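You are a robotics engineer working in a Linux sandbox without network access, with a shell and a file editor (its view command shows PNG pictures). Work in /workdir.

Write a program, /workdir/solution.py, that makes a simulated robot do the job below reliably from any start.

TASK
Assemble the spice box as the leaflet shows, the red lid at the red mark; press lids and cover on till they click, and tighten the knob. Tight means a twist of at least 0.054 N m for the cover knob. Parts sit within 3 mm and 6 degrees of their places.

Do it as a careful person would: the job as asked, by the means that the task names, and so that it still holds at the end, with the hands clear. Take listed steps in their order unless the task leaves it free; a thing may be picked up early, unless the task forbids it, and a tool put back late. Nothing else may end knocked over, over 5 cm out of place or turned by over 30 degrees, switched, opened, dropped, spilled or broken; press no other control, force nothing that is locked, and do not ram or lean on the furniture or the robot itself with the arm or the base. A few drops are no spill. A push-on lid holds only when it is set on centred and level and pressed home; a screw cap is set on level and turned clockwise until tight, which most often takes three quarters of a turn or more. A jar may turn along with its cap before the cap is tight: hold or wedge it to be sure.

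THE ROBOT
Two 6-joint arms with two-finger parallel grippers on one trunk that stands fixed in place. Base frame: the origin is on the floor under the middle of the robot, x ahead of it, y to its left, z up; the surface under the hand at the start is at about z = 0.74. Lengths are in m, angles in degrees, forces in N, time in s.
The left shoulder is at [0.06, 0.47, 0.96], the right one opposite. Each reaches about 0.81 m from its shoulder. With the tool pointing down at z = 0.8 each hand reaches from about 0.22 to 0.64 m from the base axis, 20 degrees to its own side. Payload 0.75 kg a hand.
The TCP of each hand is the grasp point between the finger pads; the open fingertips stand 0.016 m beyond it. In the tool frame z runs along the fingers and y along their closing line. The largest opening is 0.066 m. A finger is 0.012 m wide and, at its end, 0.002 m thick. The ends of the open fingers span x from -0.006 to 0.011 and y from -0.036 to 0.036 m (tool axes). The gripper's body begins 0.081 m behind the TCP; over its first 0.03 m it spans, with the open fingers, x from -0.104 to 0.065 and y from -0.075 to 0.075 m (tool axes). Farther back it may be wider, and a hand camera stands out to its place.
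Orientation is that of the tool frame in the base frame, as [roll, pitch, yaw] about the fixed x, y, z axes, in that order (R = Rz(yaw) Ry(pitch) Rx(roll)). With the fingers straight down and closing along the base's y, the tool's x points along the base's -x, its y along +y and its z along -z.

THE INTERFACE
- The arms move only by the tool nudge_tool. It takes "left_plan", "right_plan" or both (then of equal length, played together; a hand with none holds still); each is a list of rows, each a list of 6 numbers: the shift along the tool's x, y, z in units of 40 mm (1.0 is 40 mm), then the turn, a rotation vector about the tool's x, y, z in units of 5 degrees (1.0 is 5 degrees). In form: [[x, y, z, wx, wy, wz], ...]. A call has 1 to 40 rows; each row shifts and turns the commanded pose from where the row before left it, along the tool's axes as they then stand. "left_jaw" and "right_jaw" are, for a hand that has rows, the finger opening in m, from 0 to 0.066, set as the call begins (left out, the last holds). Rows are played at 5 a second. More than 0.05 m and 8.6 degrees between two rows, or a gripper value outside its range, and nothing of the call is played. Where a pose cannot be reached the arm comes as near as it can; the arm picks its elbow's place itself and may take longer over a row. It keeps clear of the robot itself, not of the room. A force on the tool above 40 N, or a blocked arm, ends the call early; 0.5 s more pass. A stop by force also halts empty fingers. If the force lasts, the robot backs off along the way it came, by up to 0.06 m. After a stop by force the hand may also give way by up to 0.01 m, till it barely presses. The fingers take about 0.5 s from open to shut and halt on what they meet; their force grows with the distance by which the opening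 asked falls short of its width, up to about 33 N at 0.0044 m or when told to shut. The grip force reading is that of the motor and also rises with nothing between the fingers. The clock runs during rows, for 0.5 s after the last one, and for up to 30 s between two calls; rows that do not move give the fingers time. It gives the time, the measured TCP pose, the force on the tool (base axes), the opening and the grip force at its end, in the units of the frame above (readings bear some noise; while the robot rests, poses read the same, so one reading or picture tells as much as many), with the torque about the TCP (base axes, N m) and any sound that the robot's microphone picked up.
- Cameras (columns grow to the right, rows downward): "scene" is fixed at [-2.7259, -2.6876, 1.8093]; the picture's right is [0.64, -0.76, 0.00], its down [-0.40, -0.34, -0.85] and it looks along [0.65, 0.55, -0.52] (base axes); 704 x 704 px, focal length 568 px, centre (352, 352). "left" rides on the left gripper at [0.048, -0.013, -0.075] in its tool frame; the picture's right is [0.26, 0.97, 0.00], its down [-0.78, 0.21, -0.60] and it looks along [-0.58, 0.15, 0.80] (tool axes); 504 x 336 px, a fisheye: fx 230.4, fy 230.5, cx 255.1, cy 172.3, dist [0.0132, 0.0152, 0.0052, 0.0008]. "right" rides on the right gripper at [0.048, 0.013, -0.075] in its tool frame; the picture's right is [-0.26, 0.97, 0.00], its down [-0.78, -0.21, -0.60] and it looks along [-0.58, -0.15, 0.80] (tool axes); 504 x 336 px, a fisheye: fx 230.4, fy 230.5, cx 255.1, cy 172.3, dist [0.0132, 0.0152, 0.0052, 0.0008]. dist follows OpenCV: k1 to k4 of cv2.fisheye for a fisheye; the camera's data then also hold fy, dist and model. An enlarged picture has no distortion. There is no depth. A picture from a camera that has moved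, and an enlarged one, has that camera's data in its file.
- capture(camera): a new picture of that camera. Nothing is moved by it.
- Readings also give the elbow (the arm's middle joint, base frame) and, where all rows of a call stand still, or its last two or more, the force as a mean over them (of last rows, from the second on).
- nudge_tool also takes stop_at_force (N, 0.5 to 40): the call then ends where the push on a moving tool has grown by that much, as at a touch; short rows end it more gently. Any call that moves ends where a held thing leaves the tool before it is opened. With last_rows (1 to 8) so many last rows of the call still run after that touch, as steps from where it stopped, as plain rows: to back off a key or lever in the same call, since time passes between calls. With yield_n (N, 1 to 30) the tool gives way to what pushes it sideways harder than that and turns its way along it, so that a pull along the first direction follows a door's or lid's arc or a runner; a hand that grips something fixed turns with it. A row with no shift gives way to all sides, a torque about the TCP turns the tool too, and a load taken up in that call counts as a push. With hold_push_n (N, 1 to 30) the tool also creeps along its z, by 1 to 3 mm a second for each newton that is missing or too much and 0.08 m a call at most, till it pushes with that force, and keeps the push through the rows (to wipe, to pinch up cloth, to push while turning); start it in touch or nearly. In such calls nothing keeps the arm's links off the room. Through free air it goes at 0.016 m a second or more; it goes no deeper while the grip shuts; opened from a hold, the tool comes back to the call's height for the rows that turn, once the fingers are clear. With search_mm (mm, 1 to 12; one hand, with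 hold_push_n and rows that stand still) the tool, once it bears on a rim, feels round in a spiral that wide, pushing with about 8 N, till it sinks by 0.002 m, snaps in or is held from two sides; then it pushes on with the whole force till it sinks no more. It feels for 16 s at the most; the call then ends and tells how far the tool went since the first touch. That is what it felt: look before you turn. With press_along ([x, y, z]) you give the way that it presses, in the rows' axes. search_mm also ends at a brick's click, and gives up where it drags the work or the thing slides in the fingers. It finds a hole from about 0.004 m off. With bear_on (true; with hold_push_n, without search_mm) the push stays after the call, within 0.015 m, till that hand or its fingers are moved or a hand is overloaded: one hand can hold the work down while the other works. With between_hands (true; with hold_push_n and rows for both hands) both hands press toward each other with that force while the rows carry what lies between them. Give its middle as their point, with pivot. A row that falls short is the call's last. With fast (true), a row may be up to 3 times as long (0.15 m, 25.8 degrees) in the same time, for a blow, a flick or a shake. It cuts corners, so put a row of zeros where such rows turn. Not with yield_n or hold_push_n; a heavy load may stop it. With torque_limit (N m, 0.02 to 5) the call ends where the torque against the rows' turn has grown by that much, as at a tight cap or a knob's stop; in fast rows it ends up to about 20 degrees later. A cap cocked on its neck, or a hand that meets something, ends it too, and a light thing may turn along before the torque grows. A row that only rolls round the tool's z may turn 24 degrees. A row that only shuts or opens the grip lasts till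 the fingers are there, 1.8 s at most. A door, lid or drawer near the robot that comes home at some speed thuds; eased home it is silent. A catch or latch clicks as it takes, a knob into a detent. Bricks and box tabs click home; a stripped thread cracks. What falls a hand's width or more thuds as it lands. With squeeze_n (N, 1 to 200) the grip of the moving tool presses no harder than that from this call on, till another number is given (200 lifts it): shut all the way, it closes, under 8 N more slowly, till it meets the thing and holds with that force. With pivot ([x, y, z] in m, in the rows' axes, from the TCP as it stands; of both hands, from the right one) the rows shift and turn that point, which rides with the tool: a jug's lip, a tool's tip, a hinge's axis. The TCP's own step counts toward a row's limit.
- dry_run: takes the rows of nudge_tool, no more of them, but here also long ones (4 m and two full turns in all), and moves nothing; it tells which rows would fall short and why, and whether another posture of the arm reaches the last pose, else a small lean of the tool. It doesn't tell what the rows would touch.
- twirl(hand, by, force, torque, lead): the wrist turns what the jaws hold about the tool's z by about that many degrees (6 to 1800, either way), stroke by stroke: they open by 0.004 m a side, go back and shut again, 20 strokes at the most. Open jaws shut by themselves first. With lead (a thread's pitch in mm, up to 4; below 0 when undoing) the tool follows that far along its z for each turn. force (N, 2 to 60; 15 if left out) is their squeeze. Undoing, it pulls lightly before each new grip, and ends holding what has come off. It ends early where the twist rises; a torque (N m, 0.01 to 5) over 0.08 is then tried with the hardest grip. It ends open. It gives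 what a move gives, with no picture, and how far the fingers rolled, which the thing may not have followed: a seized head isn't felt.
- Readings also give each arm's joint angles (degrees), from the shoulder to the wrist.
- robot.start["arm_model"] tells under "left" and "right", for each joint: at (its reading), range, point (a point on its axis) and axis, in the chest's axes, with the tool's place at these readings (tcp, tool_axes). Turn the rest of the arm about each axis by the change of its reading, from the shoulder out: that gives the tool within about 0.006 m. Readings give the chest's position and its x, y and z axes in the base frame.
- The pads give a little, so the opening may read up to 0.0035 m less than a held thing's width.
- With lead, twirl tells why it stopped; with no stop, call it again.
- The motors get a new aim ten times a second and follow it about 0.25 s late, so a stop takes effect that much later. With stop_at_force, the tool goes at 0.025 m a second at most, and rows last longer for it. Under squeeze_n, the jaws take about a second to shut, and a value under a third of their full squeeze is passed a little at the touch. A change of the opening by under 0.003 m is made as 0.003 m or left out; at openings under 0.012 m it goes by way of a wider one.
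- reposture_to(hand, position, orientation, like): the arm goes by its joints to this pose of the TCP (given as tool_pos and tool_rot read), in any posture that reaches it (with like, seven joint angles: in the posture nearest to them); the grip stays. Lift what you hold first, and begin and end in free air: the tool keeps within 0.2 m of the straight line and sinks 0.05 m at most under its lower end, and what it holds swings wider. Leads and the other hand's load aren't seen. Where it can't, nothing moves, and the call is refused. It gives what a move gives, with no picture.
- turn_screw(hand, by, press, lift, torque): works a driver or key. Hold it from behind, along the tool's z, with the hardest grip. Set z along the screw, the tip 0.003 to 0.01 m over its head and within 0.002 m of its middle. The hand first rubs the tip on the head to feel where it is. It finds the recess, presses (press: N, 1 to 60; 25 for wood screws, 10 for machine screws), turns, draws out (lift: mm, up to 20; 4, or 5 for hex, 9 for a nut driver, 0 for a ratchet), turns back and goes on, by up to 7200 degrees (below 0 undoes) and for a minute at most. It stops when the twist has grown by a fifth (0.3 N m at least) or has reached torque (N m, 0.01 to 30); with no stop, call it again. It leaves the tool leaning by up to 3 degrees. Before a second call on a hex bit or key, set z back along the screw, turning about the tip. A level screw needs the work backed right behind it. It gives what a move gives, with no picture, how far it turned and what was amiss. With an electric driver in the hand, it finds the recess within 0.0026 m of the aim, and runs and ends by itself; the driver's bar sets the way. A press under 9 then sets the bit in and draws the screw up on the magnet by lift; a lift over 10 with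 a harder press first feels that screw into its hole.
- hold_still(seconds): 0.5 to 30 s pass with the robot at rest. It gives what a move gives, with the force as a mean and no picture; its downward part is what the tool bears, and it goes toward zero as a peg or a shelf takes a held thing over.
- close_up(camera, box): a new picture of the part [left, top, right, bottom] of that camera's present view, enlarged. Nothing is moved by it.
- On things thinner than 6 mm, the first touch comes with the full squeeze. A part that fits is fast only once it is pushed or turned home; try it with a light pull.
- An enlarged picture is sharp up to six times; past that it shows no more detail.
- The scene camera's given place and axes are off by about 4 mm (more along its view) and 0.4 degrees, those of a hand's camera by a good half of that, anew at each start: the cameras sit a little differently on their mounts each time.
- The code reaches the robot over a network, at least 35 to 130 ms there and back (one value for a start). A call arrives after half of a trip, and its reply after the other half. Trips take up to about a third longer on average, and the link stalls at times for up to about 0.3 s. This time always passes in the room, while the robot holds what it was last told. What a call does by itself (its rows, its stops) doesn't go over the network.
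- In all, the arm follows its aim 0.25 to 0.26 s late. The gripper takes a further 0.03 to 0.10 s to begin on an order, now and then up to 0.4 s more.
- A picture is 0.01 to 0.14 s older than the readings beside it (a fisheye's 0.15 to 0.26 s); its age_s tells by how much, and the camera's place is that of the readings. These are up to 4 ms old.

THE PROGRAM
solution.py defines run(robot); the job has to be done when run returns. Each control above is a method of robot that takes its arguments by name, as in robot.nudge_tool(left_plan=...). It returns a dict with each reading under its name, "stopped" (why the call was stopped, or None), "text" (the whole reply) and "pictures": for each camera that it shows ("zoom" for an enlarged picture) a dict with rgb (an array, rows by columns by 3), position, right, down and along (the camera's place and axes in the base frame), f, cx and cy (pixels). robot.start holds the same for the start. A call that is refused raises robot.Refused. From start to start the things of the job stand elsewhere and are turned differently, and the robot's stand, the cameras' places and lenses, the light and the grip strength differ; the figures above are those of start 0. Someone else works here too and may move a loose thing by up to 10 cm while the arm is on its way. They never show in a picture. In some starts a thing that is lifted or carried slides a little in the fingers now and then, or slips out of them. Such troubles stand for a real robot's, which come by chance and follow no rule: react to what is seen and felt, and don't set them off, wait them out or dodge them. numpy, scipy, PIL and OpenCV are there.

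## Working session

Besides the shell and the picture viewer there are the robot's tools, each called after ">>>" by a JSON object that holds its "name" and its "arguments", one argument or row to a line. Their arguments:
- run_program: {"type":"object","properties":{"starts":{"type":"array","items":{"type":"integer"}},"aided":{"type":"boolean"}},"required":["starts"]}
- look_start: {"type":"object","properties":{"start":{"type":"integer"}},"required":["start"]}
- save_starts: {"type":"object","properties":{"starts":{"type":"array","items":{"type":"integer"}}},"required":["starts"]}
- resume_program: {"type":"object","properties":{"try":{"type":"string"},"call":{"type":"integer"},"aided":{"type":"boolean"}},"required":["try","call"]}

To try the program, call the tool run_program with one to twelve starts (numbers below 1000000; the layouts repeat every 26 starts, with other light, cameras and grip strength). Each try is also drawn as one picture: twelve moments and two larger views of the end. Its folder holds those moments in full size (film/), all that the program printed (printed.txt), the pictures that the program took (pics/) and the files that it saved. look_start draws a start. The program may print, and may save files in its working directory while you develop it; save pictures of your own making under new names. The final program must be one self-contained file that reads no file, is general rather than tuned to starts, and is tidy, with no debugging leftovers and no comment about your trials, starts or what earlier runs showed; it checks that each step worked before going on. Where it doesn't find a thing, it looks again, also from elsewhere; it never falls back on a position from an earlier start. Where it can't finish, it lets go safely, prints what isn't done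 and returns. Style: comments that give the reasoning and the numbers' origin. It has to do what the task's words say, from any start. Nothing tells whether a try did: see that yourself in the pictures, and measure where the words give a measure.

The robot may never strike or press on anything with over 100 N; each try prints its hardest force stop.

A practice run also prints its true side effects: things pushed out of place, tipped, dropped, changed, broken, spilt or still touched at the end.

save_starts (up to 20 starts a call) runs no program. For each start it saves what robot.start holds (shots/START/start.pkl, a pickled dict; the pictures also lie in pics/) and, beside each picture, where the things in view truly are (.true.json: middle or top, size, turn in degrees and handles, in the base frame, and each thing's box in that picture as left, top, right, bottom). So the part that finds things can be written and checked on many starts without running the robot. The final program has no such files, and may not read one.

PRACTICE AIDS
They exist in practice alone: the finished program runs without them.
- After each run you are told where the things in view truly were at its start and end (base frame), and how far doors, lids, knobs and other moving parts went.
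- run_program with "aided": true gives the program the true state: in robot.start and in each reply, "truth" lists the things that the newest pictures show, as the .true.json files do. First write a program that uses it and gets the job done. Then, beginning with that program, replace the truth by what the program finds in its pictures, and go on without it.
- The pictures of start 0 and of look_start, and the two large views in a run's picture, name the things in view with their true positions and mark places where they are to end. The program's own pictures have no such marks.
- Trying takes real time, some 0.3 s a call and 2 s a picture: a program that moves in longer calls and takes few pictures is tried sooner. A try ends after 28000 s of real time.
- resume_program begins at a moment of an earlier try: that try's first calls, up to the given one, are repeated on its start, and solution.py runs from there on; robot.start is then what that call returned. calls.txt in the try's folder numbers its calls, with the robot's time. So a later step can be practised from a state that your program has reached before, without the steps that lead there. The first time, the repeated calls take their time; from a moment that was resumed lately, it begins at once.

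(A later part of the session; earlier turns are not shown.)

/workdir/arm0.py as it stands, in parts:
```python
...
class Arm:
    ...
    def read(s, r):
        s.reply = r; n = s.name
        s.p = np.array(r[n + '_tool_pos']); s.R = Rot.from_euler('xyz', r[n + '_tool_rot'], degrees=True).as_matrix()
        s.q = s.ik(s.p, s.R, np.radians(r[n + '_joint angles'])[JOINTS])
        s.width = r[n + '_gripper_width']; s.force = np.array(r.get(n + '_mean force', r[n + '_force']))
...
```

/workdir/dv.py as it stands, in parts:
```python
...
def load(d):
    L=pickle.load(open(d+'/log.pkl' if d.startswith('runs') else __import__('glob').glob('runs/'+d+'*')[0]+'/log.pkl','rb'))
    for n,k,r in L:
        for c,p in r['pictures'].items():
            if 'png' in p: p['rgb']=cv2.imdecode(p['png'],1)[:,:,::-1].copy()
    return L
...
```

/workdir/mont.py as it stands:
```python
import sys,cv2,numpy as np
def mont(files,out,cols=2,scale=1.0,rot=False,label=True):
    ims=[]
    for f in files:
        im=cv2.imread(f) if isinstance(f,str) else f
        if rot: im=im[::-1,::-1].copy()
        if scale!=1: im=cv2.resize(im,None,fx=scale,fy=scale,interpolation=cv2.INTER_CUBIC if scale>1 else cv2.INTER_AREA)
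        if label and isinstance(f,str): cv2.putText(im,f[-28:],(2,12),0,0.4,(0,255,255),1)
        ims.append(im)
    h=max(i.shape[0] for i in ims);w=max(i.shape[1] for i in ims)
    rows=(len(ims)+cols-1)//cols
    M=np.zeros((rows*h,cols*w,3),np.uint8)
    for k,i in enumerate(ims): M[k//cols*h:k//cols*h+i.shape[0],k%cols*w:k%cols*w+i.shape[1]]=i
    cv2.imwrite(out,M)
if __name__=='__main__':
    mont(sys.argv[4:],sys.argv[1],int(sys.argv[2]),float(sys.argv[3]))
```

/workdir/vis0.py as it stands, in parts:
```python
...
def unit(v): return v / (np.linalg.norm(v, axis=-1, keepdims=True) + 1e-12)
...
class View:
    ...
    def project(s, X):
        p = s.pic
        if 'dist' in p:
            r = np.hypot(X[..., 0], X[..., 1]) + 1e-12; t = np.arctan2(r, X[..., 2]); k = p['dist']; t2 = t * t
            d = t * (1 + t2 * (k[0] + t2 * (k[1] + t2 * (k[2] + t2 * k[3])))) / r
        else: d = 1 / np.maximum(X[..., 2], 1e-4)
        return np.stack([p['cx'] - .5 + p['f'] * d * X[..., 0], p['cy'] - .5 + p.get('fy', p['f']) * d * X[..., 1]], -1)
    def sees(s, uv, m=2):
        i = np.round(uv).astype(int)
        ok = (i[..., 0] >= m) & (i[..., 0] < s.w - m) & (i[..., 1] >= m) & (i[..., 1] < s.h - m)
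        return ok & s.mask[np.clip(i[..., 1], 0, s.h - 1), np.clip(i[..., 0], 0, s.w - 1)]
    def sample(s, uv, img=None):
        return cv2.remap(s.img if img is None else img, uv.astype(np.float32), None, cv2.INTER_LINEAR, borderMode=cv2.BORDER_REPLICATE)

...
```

View /workdir/v/a.png

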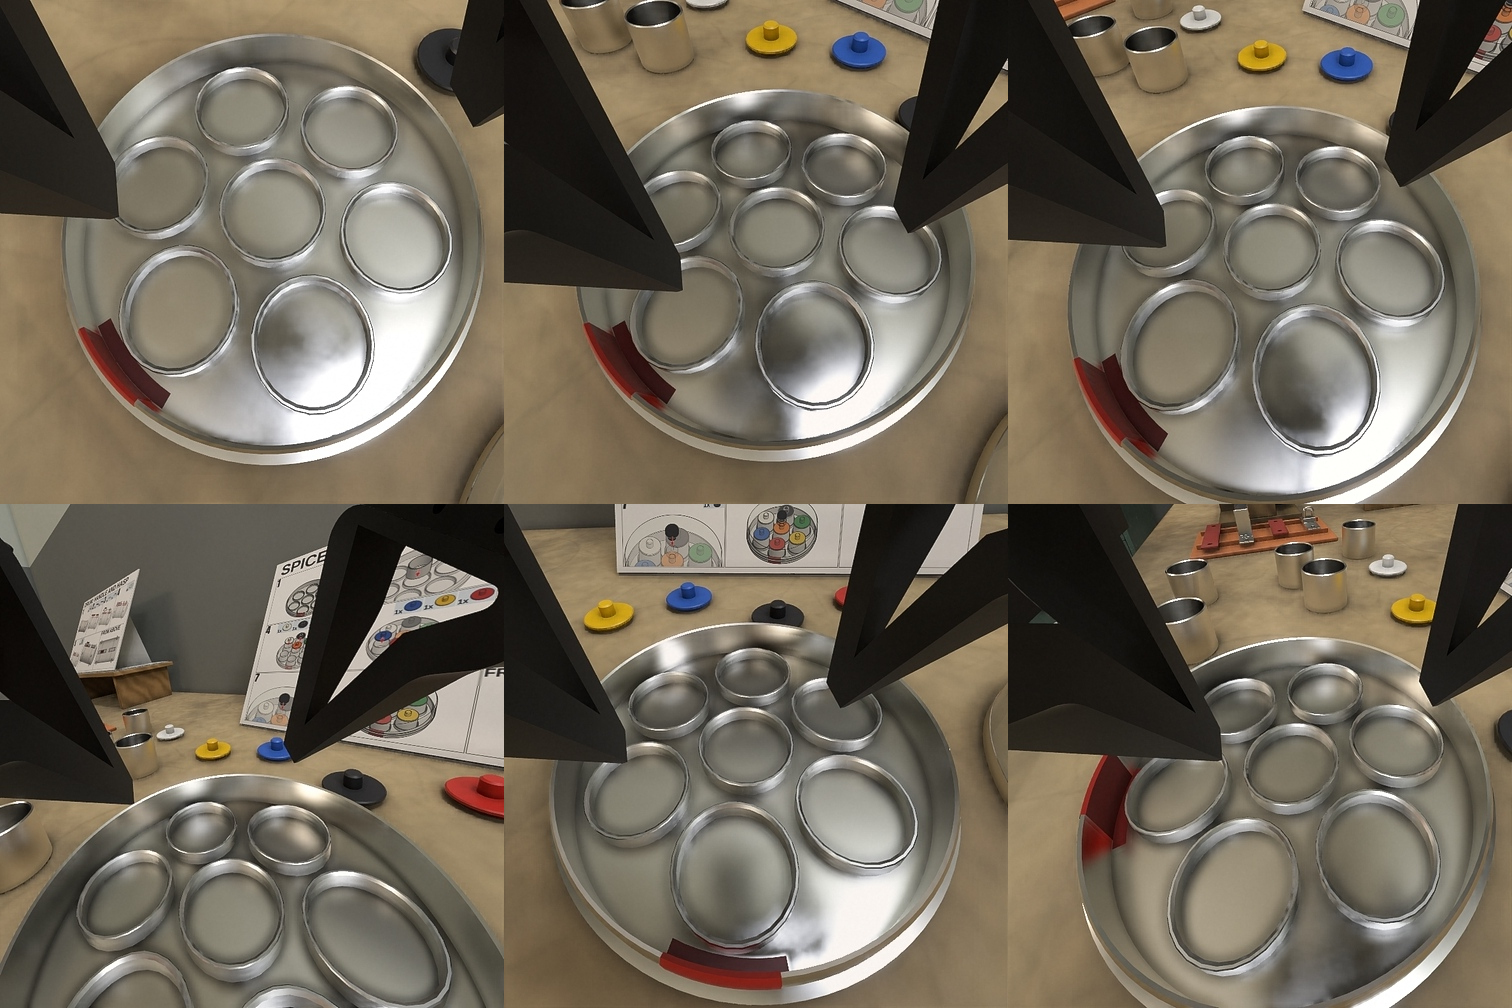

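View /workdir/v/b.png

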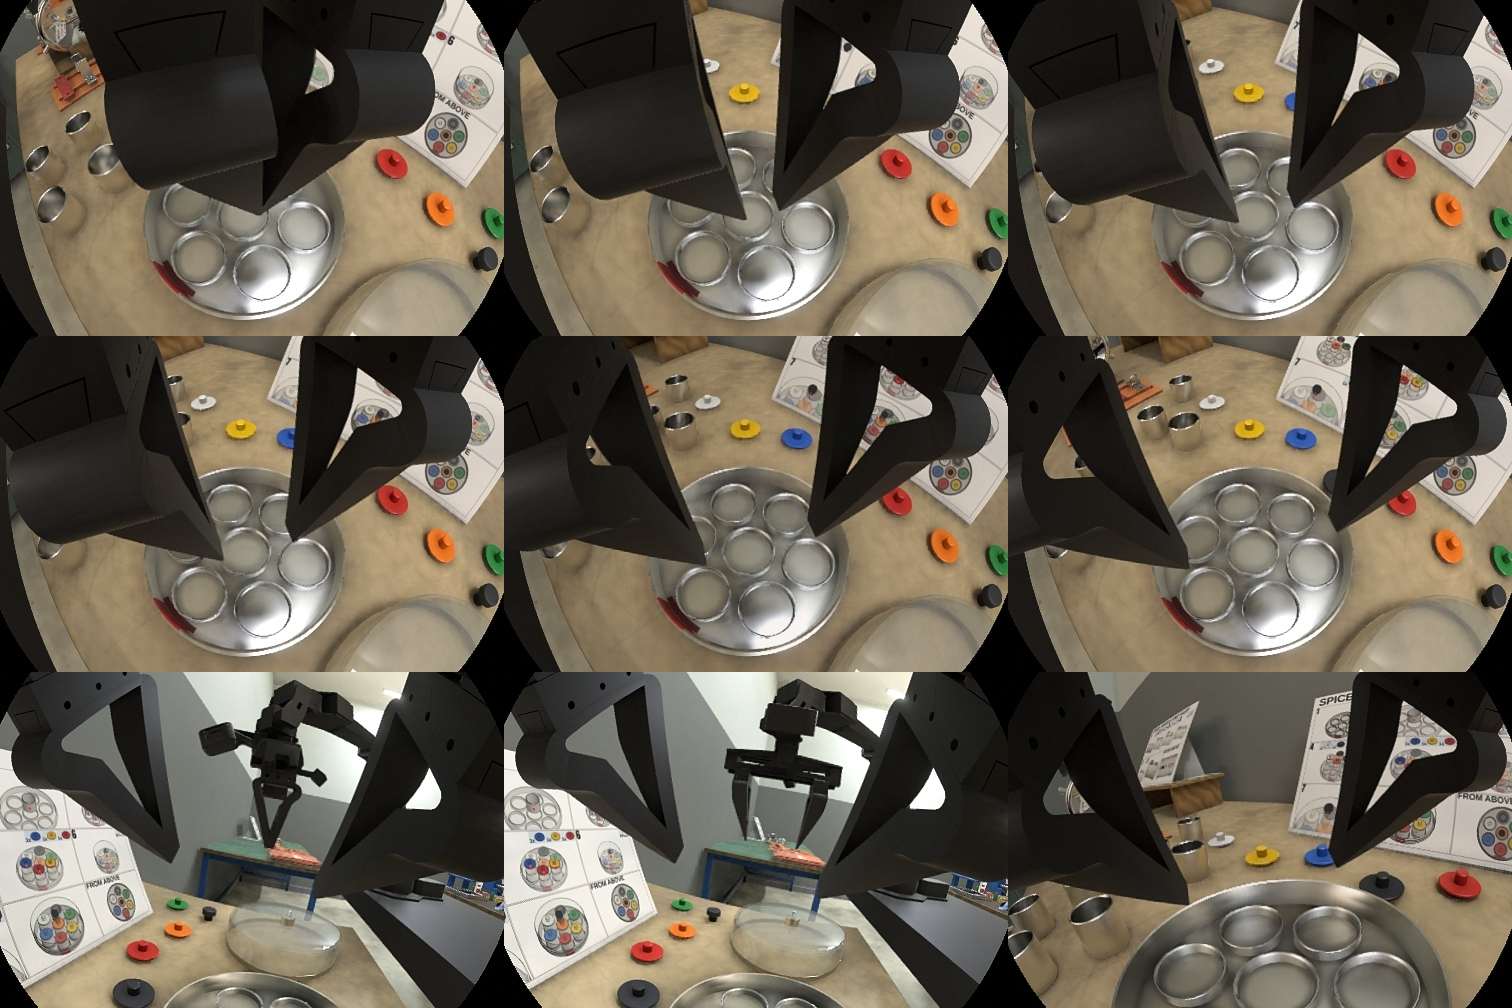

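```bash
cd /workdir && cat > t6.py <<'E'
from dv import *
from mont import mont
L=load('009')
def g(i):
    im=list(L[i][2]['pictures'].values())[0]['rgb'][:,:,::-1]
    return ((im/255.)**.55*255).astype(np.uint8)
mont([g(i) for i in (73,76,79,82,85,88)],'v/a.png',3,1,False)
for i in (71,74,77,80,83,86): print(L[i][2]['right_gripper_width'])
p=L[73][2]['pictures']['zoom'];print({k:v for k,v in p.items() if k not in('rgb','png')})
p=L[72][2]['pictures']['right'];print({k:v for k,v in p.items() if k not in('rgb','png')})
E
python3 t6.py
```

```text
0.0
0.014
0.0239
0.0299
0.0481
0.066
{'position': array([ 0.3386, -0.0568,  0.9748]), 'right': array([-0.6399,  0.7685, -0.0047]), 'down': array([0.6166, 0.517 , 0.5938]), 'along': array([ 0.4588,  0.377 , -0.8045]), 'f': 580.2, 'cx': 252.1, 'cy': 258.9, 'age_s': 0.174}
{'position': array([ 0.3386, -0.0568,  0.9748]), 'right': array([-0.6399,  0.7685, -0.0047]), 'down': array([0.6166, 0.517 , 0.5938]), 'along': array([ 0.4588,  0.377 , -0.8046]), 'f': 230.4, 'cx': 255.1, 'cy': 172.3, 'fy': 230.5, 'dist': array([0.0132, 0.0152, 0.0052, 0.0008]), 'model': 'fisheye', 'age_s': 0.161}
```

View /workdir/v/a.png

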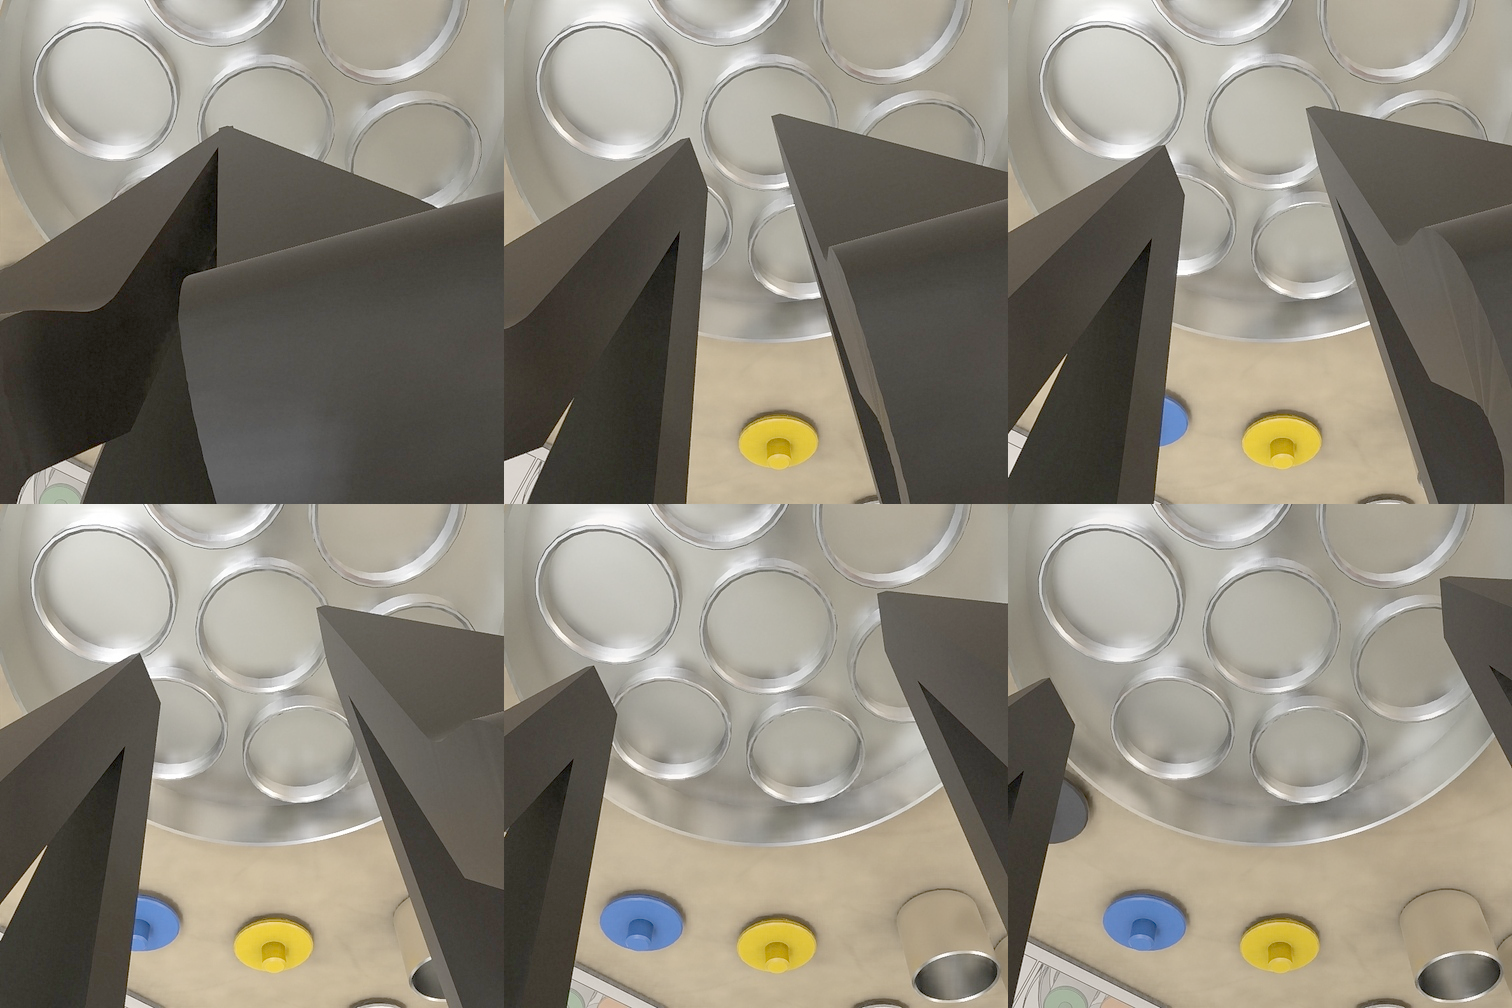

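```bash
cd /workdir && cat > t7.py <<'E'
from dv import *
from vis0 import *
from mont import mont
from scipy.optimize import least_squares
L=load('009')
def toolcam(i,h):
    r=[x for n,k,x in L[:i] if h+'_tool_pos' in x][-1]
    v=View(list(L[i][2]['pictures'].values())[0])
    R=Rot.from_euler('xyz',r[h+'_tool_rot'],degrees=True).as_matrix();p=np.array(r[h+'_tool_pos'])
    return v,R.T@v.R,R.T@(v.t-p),r[h+'_gripper_width']
if __name__=='__main__':
  V=[toolcam(i,'right') for i in (76,79,82,85,88)]
  print(V[0][1],V[0][2])
  obs={'-y+x':[(186,137),(159,145),(141,149),(89,162),(41,174)],'-y-x':[(203,189),(176,194),(160,197),(112,208),(66,218)],
     '+y+x':[(269,116),(299,109),(318,103),(374,89),(432,74)],'+y-x':[None,None,None,(381,147),(437,132)]}
  for k,o in obs.items():
    sg=-1 if k[0]=='-' else 1
    f=lambda x:np.concatenate([v.project((x+[0,sg*w/2,0]-t)@R)-u for (v,R,t,w),u in zip(V,o) if u])
    r=least_squares(f,[0,0,.016]);print(k,r.x*1000,abs(r.fun).max())
  # carve
  xs=np.arange(-40,40,.5);ys=np.arange(-4,30,.5);zs=np.arange(-70,22,.5)
  G=np.stack(np.meshgrid(xs,ys,zs,indexing='ij'),-1).reshape(-1,3)/1000;ok=np.ones(len(G),bool)
  for h,ids in (('right',(72,75,78,81,84,87)),('left',(167,170,173,176,179,182,202))):
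    for i in ids:
      v,R,t,w=toolcam(i,h);dark=cv2.dilate((v.rgb.max(-1)<75).astype(np.uint8),np.ones((5,5)))>0
      for sg in(-1,1):
        j=np.nonzero(ok)[0];X=((G[j]+[0,w/2,0])*[1,sg,1]-t)@R;uv=v.project(X);s=v.sees(uv);u=np.round(uv[s]).astype(int)
        ok[j[s][~dark[u[:,1],u[:,0]]]]=False
  O=ok.reshape(len(xs),len(ys),len(zs))
  import matplotlib;matplotlib.use('Agg');import matplotlib.pyplot as plt
  f,a=plt.subplots(1,2,figsize=(14,8))
  a[0].imshow((O*(ys[None,:,None]+5)).max(1).T,extent=[xs[0],xs[-1],zs[-1],zs[0]]);a[1].imshow(O.sum(0).T,extent=[ys[0],ys[-1],zs[-1],zs[0]]);a[0].grid();a[1].grid();plt.savefig('v/a.png')
E
python3 t7.py
```

```text
[[-0.2555 -0.7753 -0.5777]
 [ 0.9668 -0.2052 -0.1523]
 [-0.0005 -0.5974  0.802 ]] [ 0.0475  0.0128 -0.0749]
-y+x [10.6252 -1.0154 13.6334] 1.2382113175820848
-y-x [ 0.1654 -1.7247 15.2892] 2.7630534613652458
+y+x [10.9332 -0.979  13.4064] 1.932886664275884
+y-x [ 2.4392 -1.4691 11.0517] 0.39766633309611166Traceback (most recent call last):
  File "/workdir/t7.py", line 30, in <module>
    import matplotlib;matplotlib.use('Agg');import matplotlib.pyplot as plt
    ^^^^^^^^^^^^^^^^^
ModuleNotFoundError: No module named 'matplotlib'
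```

```bash
cd /workdir && python3 - <<'E'
s=open('t7.py').read()
i=s.index("  import matplotlib")
s=s[:i]+'''  def pic(A,u):
    im=cv2.applyColorMap((A/A.max()*255).astype(np.uint8),cv2.COLORMAP_VIRIDIS);im=cv2.resize(im,None,fx=4,fy=4,interpolation=0)
    for k in np.arange(-70,41,10):
      x=int((k-u[0])*8);y=int((k-zs[0])*8)
      cv2.line(im,(x,0),(x,2000),(90,90,90));cv2.putText(im,str(k),(x,10),0,.4,(255,255,255));cv2.line(im,(0,y),(2000,y),(90,90,90));cv2.putText(im,str(k),(0,y),0,.4,(255,255,255))
    return im
  mont([pic(O.sum(1).T,xs),pic(O[:,10:12].sum(1).T,xs),pic(O.sum(0).T,ys)],'v/a.png',3,.8)
'''
open('t7.py','w').write(s)
E
python3 t7.py >/dev/null
```

```text
(no output)
```

View /workdir/v/a.png

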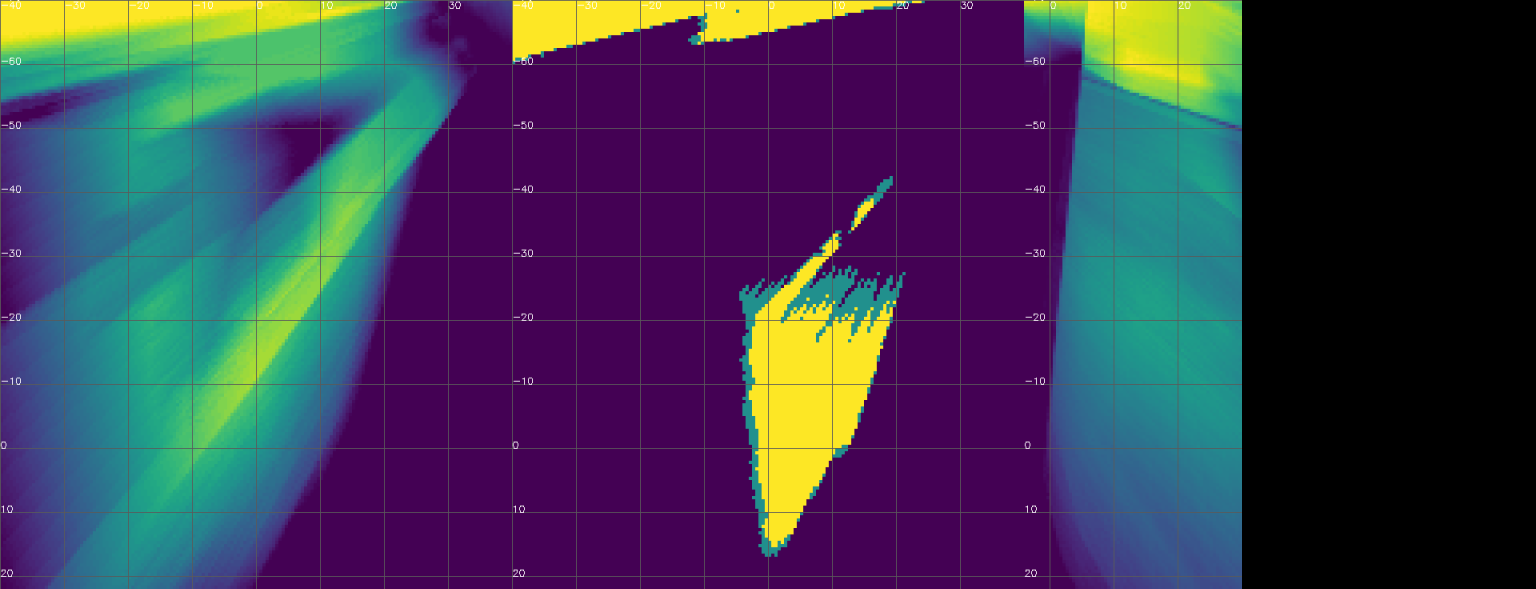

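```bash
cd /workdir && cat > t6.py <<'E'
from t7 import *
for i in (202,207):
    r=[x for n,k,x in L[:i] if 'left_tool_pos' in x][-1]
    print({k:r[k] for k in r if 'tool' in k or 'joint a' in k})
    p=L[i][2]['pictures']['left'];v=View(p)
    R=Rot.from_euler('xyz',r['right_tool_rot'],degrees=True).as_matrix();P=np.array(r['right_tool_pos'])
    print(R.T@(v.t-P), v.project((P-v.t)@v.R))
g=lambda i:cv2.resize(((L[i][2]['pictures']['left']['rgb'][140:336,170:340,::-1]/255.)**.55*255).astype(np.uint8),None,fx=4,fy=4,interpolation=cv2.INTER_CUBIC)
mont([g(202),g(207)],'v/a.png',2,1,True)
E
python3 t6.py; cat e.py
```

```text
{'left_tool_pos': [0.4469, 0.0804, 0.9518], 'left_tool_rot': [-179.2, 49.8, 90.2], 'left_joint angles': [31.3, 25.4, 0.0, 89.1, 57.1, 51.6, -90.8], 'right_tool_pos': [0.45, -0.1292, 0.9493], 'right_tool_rot': [179.6, 0.3, -179.3], 'right_joint angles': [41.1, 34.1, 0.0, 60.9, 0.1, 84.5, 40.4], "left joints allow a turn about the tool's z of": [80.0, -260.0]}
[ 0.0115  0.2972 -0.013 ] [232.1002 173.6998]
{'left_tool_pos': [0.4482, 0.0801, 0.9518], 'left_tool_rot': [-179.3, 49.9, 90.1], 'left_joint angles': [31.3, 25.6, 0.0, 88.8, 57.1, 51.7, -90.9], 'right_tool_pos': [0.45, -0.1299, 0.95], 'right_tool_rot': [179.7, -0.3, -90.1], 'right_joint angles': [41.1, 34.7, 0.0, 59.7, -0.1, 86.1, -48.8], "right joints allow a turn about the tool's z of": [220.0, -120.0]}
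[-0.2975  0.0144 -0.0157] [230.8249 173.7523]
np.set_printoptions(suppress=True,linewidth=150,precision=2,floatmode='fixed',sign=' ')
def run(robot):
    A={h:Arm(robot,h) for h in ('right','left')}
    for a in A.values():
        p=a.shoulder+[.3,0,0];a.move((p,a.ori(p,0)))
    a=A['right'];p=np.array([.4,0,.87]);a.move((p,a.ori(p,20)))
    base=a.aim.copy()
    rng=np.random.default_rng(0)
    for n in (1,4,10):
      for j,amp in ((0,.5),(1,1.),(2,.7),(4,.6)):
        out=[];oth=[];Q=[]
        for k in range(11):
            tgt=base.copy();tgt[j]+=np.radians(amp*(1+.3*rng.random())*(-1)**k)
            q0=a.q;a.send([a.aim+(tgt-a.aim)*(i+1)/n for i in range(n)]+[tgt])
            if k: out.append(np.degrees(a.aim-a.q)[j]);oth.append(np.degrees(a.q-q0))
        out=np.array(out);o=np.std(oth,0);o[j]=0
        print(n,j,'lag',out[::2].mean().round(2),out[1::2].mean().round(2),'sd',out[::2].std().round(2),out[1::2].std().round(2),'others',o)
    for j in (0,1,2):
        for k in range(12):
            tgt=a.aim.copy();tgt[j]+=np.radians(.06 if k else 1.5);q0=a.q;p0=a.p
            a.send([a.aim+(tgt-a.aim)*(i+1)/3 for i in range(3)]+[tgt]);print(j,np.degrees(a.q-q0),(a.p-p0)*1000)
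```

View /workdir/v/a.png

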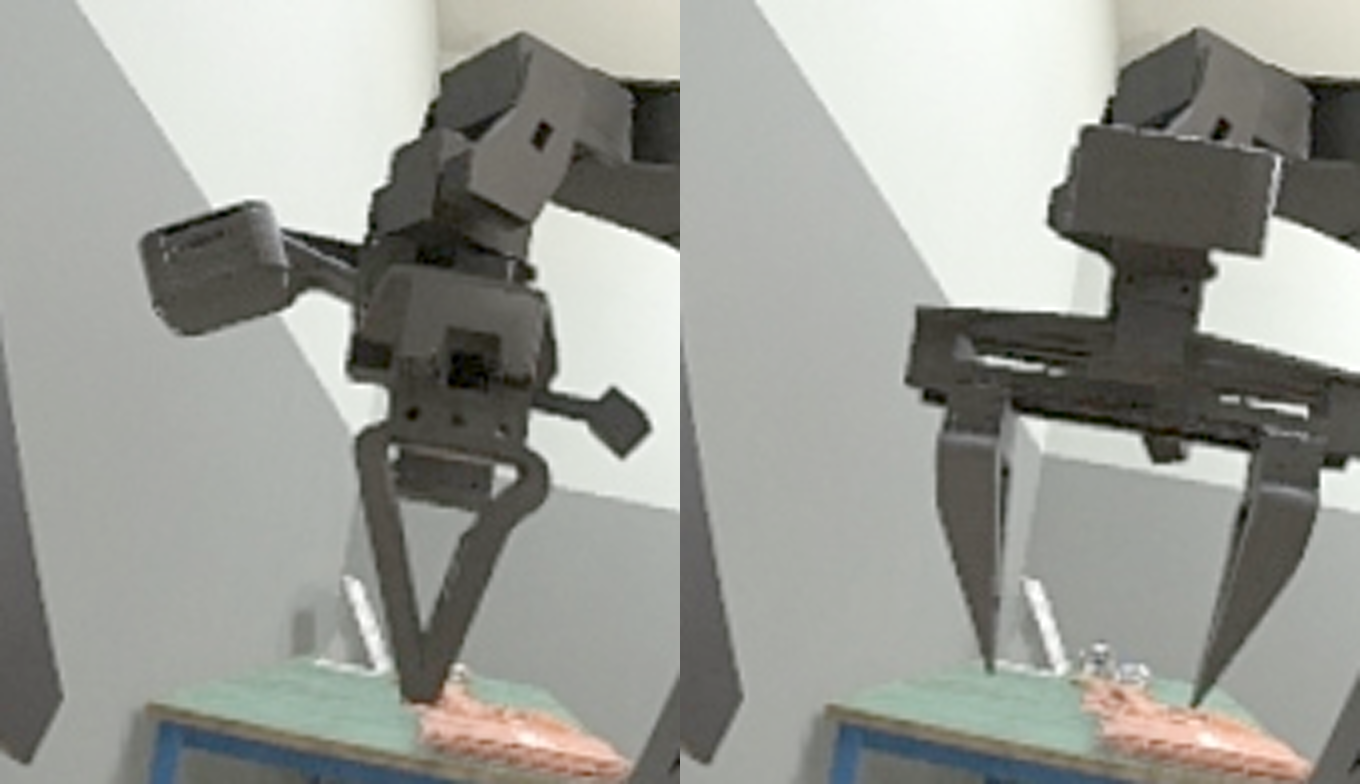

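```bash
cd /workdir && cat > t6.py <<'E'
from t7 import *
F=np.array([(-1.5,-1,15.5),(10.7,-1,14.5),(-1.5,1,15.5),(10.7,1,14.5),
  (-12,3,-45),(-12,20,-40),(27,3,-42),(27,18,-40),(33,4,-50),(33,23,-50),(32,4,-58),(32,23,-58),(-12,4,-66),(-12,23,-66),(22,4,-66),(22,23,-66)])/1000
from scipy.spatial import ConvexHull
H=ConvexHull(F)
def draw(v,R,t,w):
    im=((v.rgb[:,:,::-1]/255.)**.55*255).astype(np.uint8).copy();M=np.zeros(im.shape[:2],np.uint8)
    for sg in(-1,1):
      for tri in H.simplices:
        P=F[tri];P=np.vstack([np.linspace(P[i],P[(i+1)%3],8) for i in range(3)])
        X=((P+[0,w/2,0])*[1,sg,1]-t)@R
        cv2.fillPoly(M,[np.round(v.project(X)).astype(np.int32)],1)
    c,_=cv2.findContours(M,cv2.RETR_LIST,cv2.CHAIN_APPROX_NONE);cv2.drawContours(im,c,-1,(0,255,0),1)
    return im
mont([draw(*toolcam(i,h)) for i,h in((75,'right'),(81,'right'),(87,'right'),(170,'left'),(179,'left'),(182,'left'))],'v/a.png',3,1,False)
E
python3 t6.py
```

```text
(no output)
```

View /workdir/v/a.png

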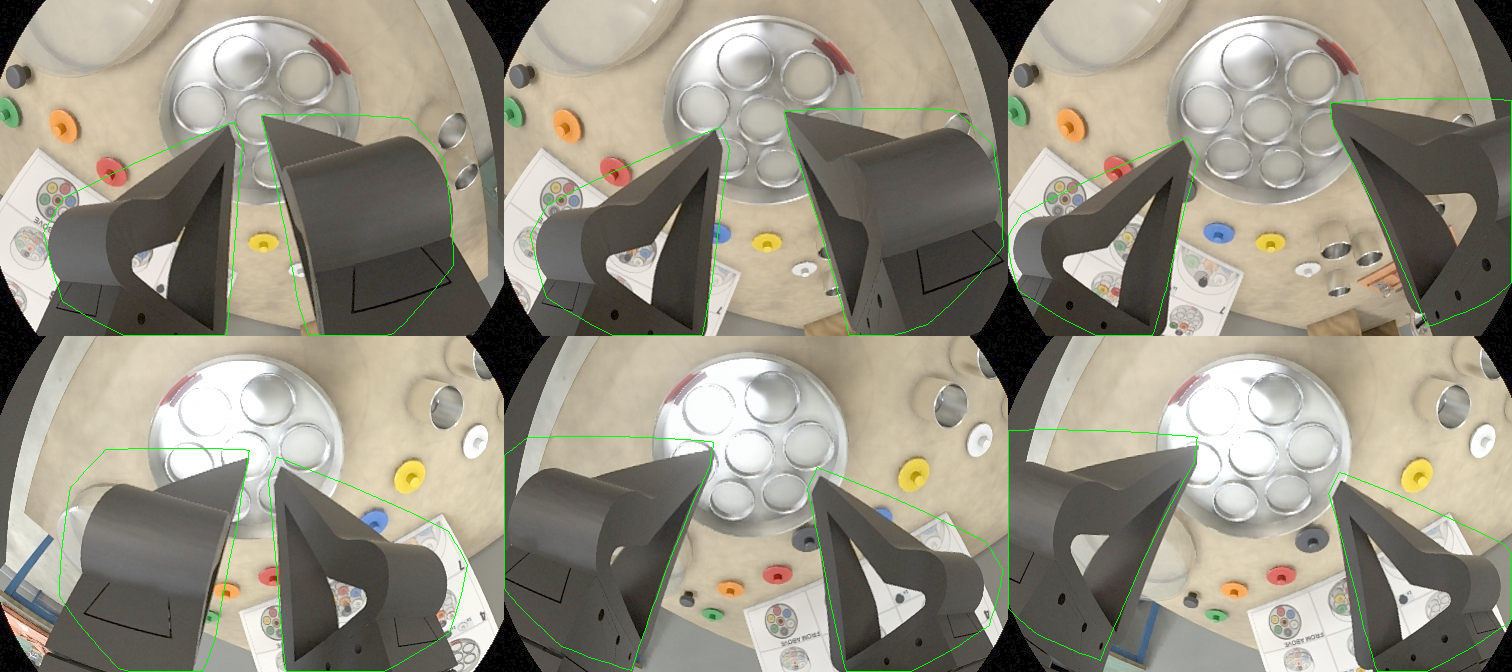

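```bash
cd /workdir && cat > t8.py <<'E'
from t7 import *
import glob
obs=[] # view,R,t,w,cam id
for h,ids,c in (('right',(79,82,85,88),0),('left',(174,177,180,183),1)):
    for i in ids: obs.append((*toolcam(i,h),c))
for s in range(1,13):
    S=pickle.load(open('shots/%d/start.pkl'%s,'rb'))
    for j,h in enumerate(('right','left')):
        v=View(S['pictures'][h]);R=Rot.from_euler('xyz',S[h+'_tool_rot'],degrees=True).as_matrix();p=np.array(S[h+'_tool_pos'])
        obs.append((v,R.T@v.R,R.T@(v.t-p),S[h+'_gripper_width'],2*s+j))
        if s<4: print(h,obs[-1][2]*1000,np.degrees(Rot.from_matrix(obs[-1][1]).as_rotvec()),v.pic['f'],v.pic['cx'],v.pic['cy'])
M0=np.array([(10.7,0.5,14.5),(15,6,0),  (10.7,-1,14.5),(-1.5,-1,15.5),(-6,.5,-10)])
segs=[(0,1),(2,3),(3,4)]
def pts(M,w,sg,n=10):
    f=np.linspace(.12,.88,n)[:,None]
    P=np.vstack([M[a]+f*(M[b]-M[a]) for a,b in segs])/1000;T=np.vstack([np.tile(M[b]-M[a],(n,1)) for a,b in segs]);T[:n]*=-1
    return (P+[0,w/2,0])*[1,sg,1],unit(T)*[1,sg,1]
off=np.zeros((26,3));M=M0.copy()
for it,reach in enumerate((14,8,4,3,2,2)):
    meas=[]
    for v,R,t,w,c in obs:
        k=v.pic['f']/230
        for sg in(-1,1):
            P,T=pts(M,w,sg);X=(P-t-off[c]/1000)@R;uv=v.project(X);tan=unit(v.project(X+1e-4*T@R)-uv);nor=np.c_[-tan[:,1],tan[:,0]]*-sg
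            s=np.arange(-reach*k,reach*k,.25);at=uv[:,None]+s[None,:,None]*nor[:,None]
            g=np.log(sum(v.sample(at+q*tan[:,None]) for q in(-1,0,1)).mean(-1));lin=v.sample(at).mean(-1)**2
            d=g[:,4:]-g[:,:-4];dl=lin[:,4:]-lin[:,:-4];j=np.argmax(dl*(g[:,:-4]<np.log(3*16*10)),1) 
            meas.append((uv+s[j+2][:,None]*nor,nor,d[np.arange(len(j)),j]>.08))
    def res(x):
        Mx=x[:15].reshape(5,3);o=x[15:].reshape(26,3);out=[];i=0
        for v,R,t,w,c in obs:
            for sg in(-1,1):
                m,nor,ok=meas[i];i+=1
                out.append(((v.project((pts(Mx,w,sg)[0]-t-o[c]/1000)@R)-m)*nor).sum(1)*ok)
        return np.concatenate(out+[o.ravel()/2.5*.5,(Mx-M0).ravel()*.1,[(Mx[0,0]-Mx[2,0])*3,(Mx[0,2]-Mx[2,2])*3,Mx[1,2]*3,(Mx[4,2]+10)*3]])
    r=least_squares(res,np.r_[M.ravel(),off.ravel()],loss='soft_l1',f_scale=.5,max_nfev=12);M=r.x[:15].reshape(5,3);off=r.x[15:].reshape(26,3)
    print(it,np.median(abs(r.fun)),np.mean([m[2].mean() for m in meas]))
print(M);print(off.round(1).T,off.mean(0),off.std(0))
ims=[]
for v,R,t,w,c in [obs[i] for i in(0,3,7,8,11,14)]:
    im=((v.rgb[:,:,::-1]/255.)**.55*255).astype(np.uint8).copy()
    for sg in(-1,1):
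        for u in v.project((pts(M,w,sg)[0]-t-off[c]/1000)@R): cv2.circle(im,(int(u[0]*16),int(u[1]*16)),12,(0,255,0),-1,cv2.LINE_AA,4)
    ims.append(im[:260])
mont(ims,'v/a.png',3)
E
python3 t8.py
```

```text
right [ 47.5555  13.     -74.9005] [-25.6732 -33.4342 100.7082] 230.4 255.1 172.3
left [ 48.2395 -13.5846 -75.8601] [-31.1277 -23.9702  72.4131] 230.4 255.1 172.3
right [ 47.3401  12.8099 -74.7869] [-25.8313 -33.4137 100.7732] 230.4 255.1 172.3
left [ 48.5244 -12.441  -75.5761] [-31.2452 -23.9846  72.4453] 230.4 255.1 172.3
right [ 47.6682  12.9145 -74.6034] [-25.7975 -33.3412 100.7757] 230.4 255.1 172.3
left [ 47.8418 -13.6065 -75.7552] [-31.1844 -23.9836  72.4279] 230.4 255.1 172.3
0 0.0 0.08697916666666666
1 0.0 0.07760416666666667
2 0.0 0.053125
3 0.0 0.07135416666666666
4 0.0 0.07395833333333333
5 0.0 0.06510416666666666
[[  9.2343  -5.0202  13.7632]
 [ 17.0814  -2.0282   0.0014]
 [  9.2199   9.7678  13.7549]
 [ -3.3605  -2.9628  30.8153]
 [  3.4604   3.4753 -10.0002]]
[[-3.3  1.7 -8.1  0.6 -8.   1.1 -0.9 -0.2 -0.1  0.7  4.1  1.2 -1.6  1.4 -1.   1.6 -0.3  5.4 -0.1 -2.7  0.2  1.2  0.8 -0.5 -1.1  0.8]
 [ 1.2 -2.3 -1.6  2.2 -1.2 -0.5  1.8  0.2  0.8 -1.3  5.4 -1.3  0.9  0.5  0.5  2.3  0.1 -1.7 -0.  -0.6  0.2  0.6 -0.5 -0.2  0.6 -0.8]
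 [ 6.1  1.1 -0.5  0.8 -0.6  0.7 -0.1 -0.2  0.  -1.2  0.8  0.3 -0.3 -1.6 -0.2 -3.5 -0.2 -1.6  0.  -0.9  0.1  0.3  0.2 -0.1 -0.2  0.3]] [-0.2676  0.2021 -0.0155] [2.8563 1.5505 1.533 ]
```

View /workdir/v/a.png

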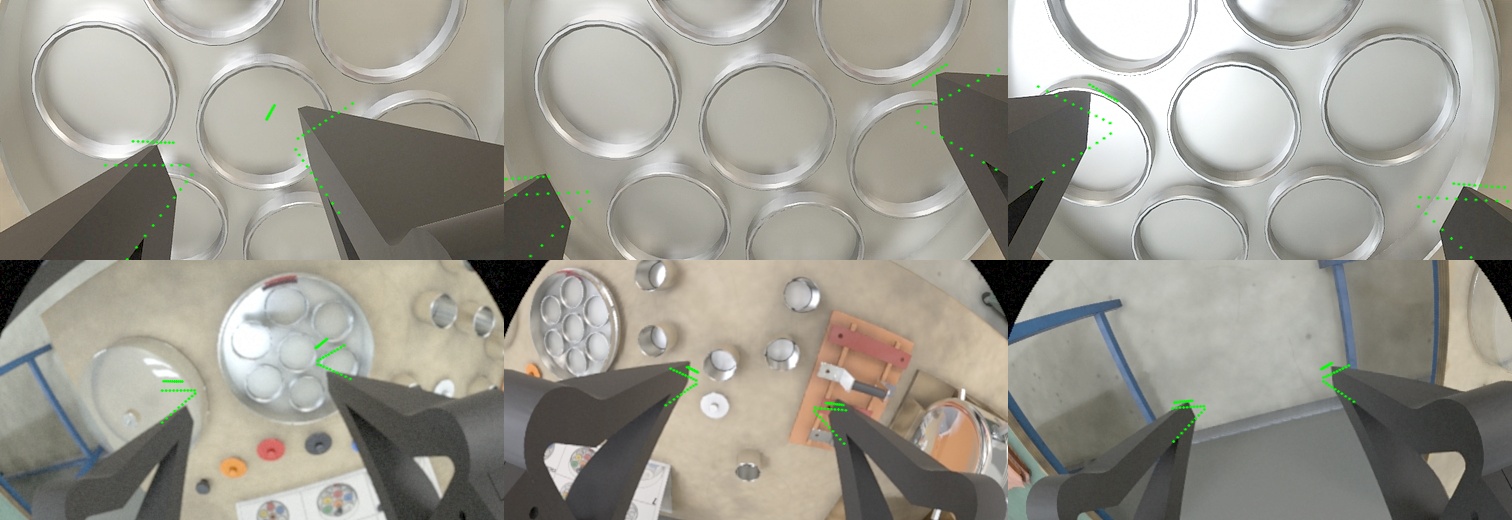

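```bash
cd /workdir && sed -i 's/tan\[:,0\]\]\*-sg/tan[:,0]]*sg/; s/if s<4: print/if s<0: print/' t8.py && python3 t8.py
```

```text
0 0.43655803856936387 0.9630208333333333
1 0.22057380026420081 0.9833333333333334
2 0.2217810174181193 0.9869791666666667
3 0.23598886387041515 0.9828125000000001
4 0.2315162723967215 0.9802083333333333
5 0.23588940565608463 0.9822916666666668
[[  8.2357   2.731   16.5759]
 [ 11.6506   9.7414   0.0009]
 [  8.2381   0.092   16.5779]
 [ -1.3735  -0.0389  16.3248]
 [-10.9722   2.6844  -9.9985]]
[[-2.1  2.   3.7  1.7  4.4 -3.2 -2.5 -1.9  0.2 -1.9  0.4  2.2 -2.3  1.7 -1.2 -0.6 -0.   3.6  3.4  1.3 -1.4  1.3  1.4 -0.7 -2.1 -0.6]
 [ 1.3 -2.2 -0.9  2.2 -0.5 -0.9 -0.9 -0.2  0.6  2.3 -0.7 -1.3 -0.5  0.4  0.5  1.   0.1  2.2  1.3 -1.5  1.7  0.6  0.4 -0.1 -1.6 -2.1]
 [ 2.3  0.1 -1.1 -2.2 -3.1  2.2  1.   1.8 -0.7  1.9  1.8 -2.4  0.2 -2.4  0.7  0.4 -1.1 -3.9 -3.9 -0.8  0.6  0.7  1.8  0.9 -0.7  0.2]] [ 0.2612  0.047  -0.2267] [2.1378 1.2751 1.812 ]
```

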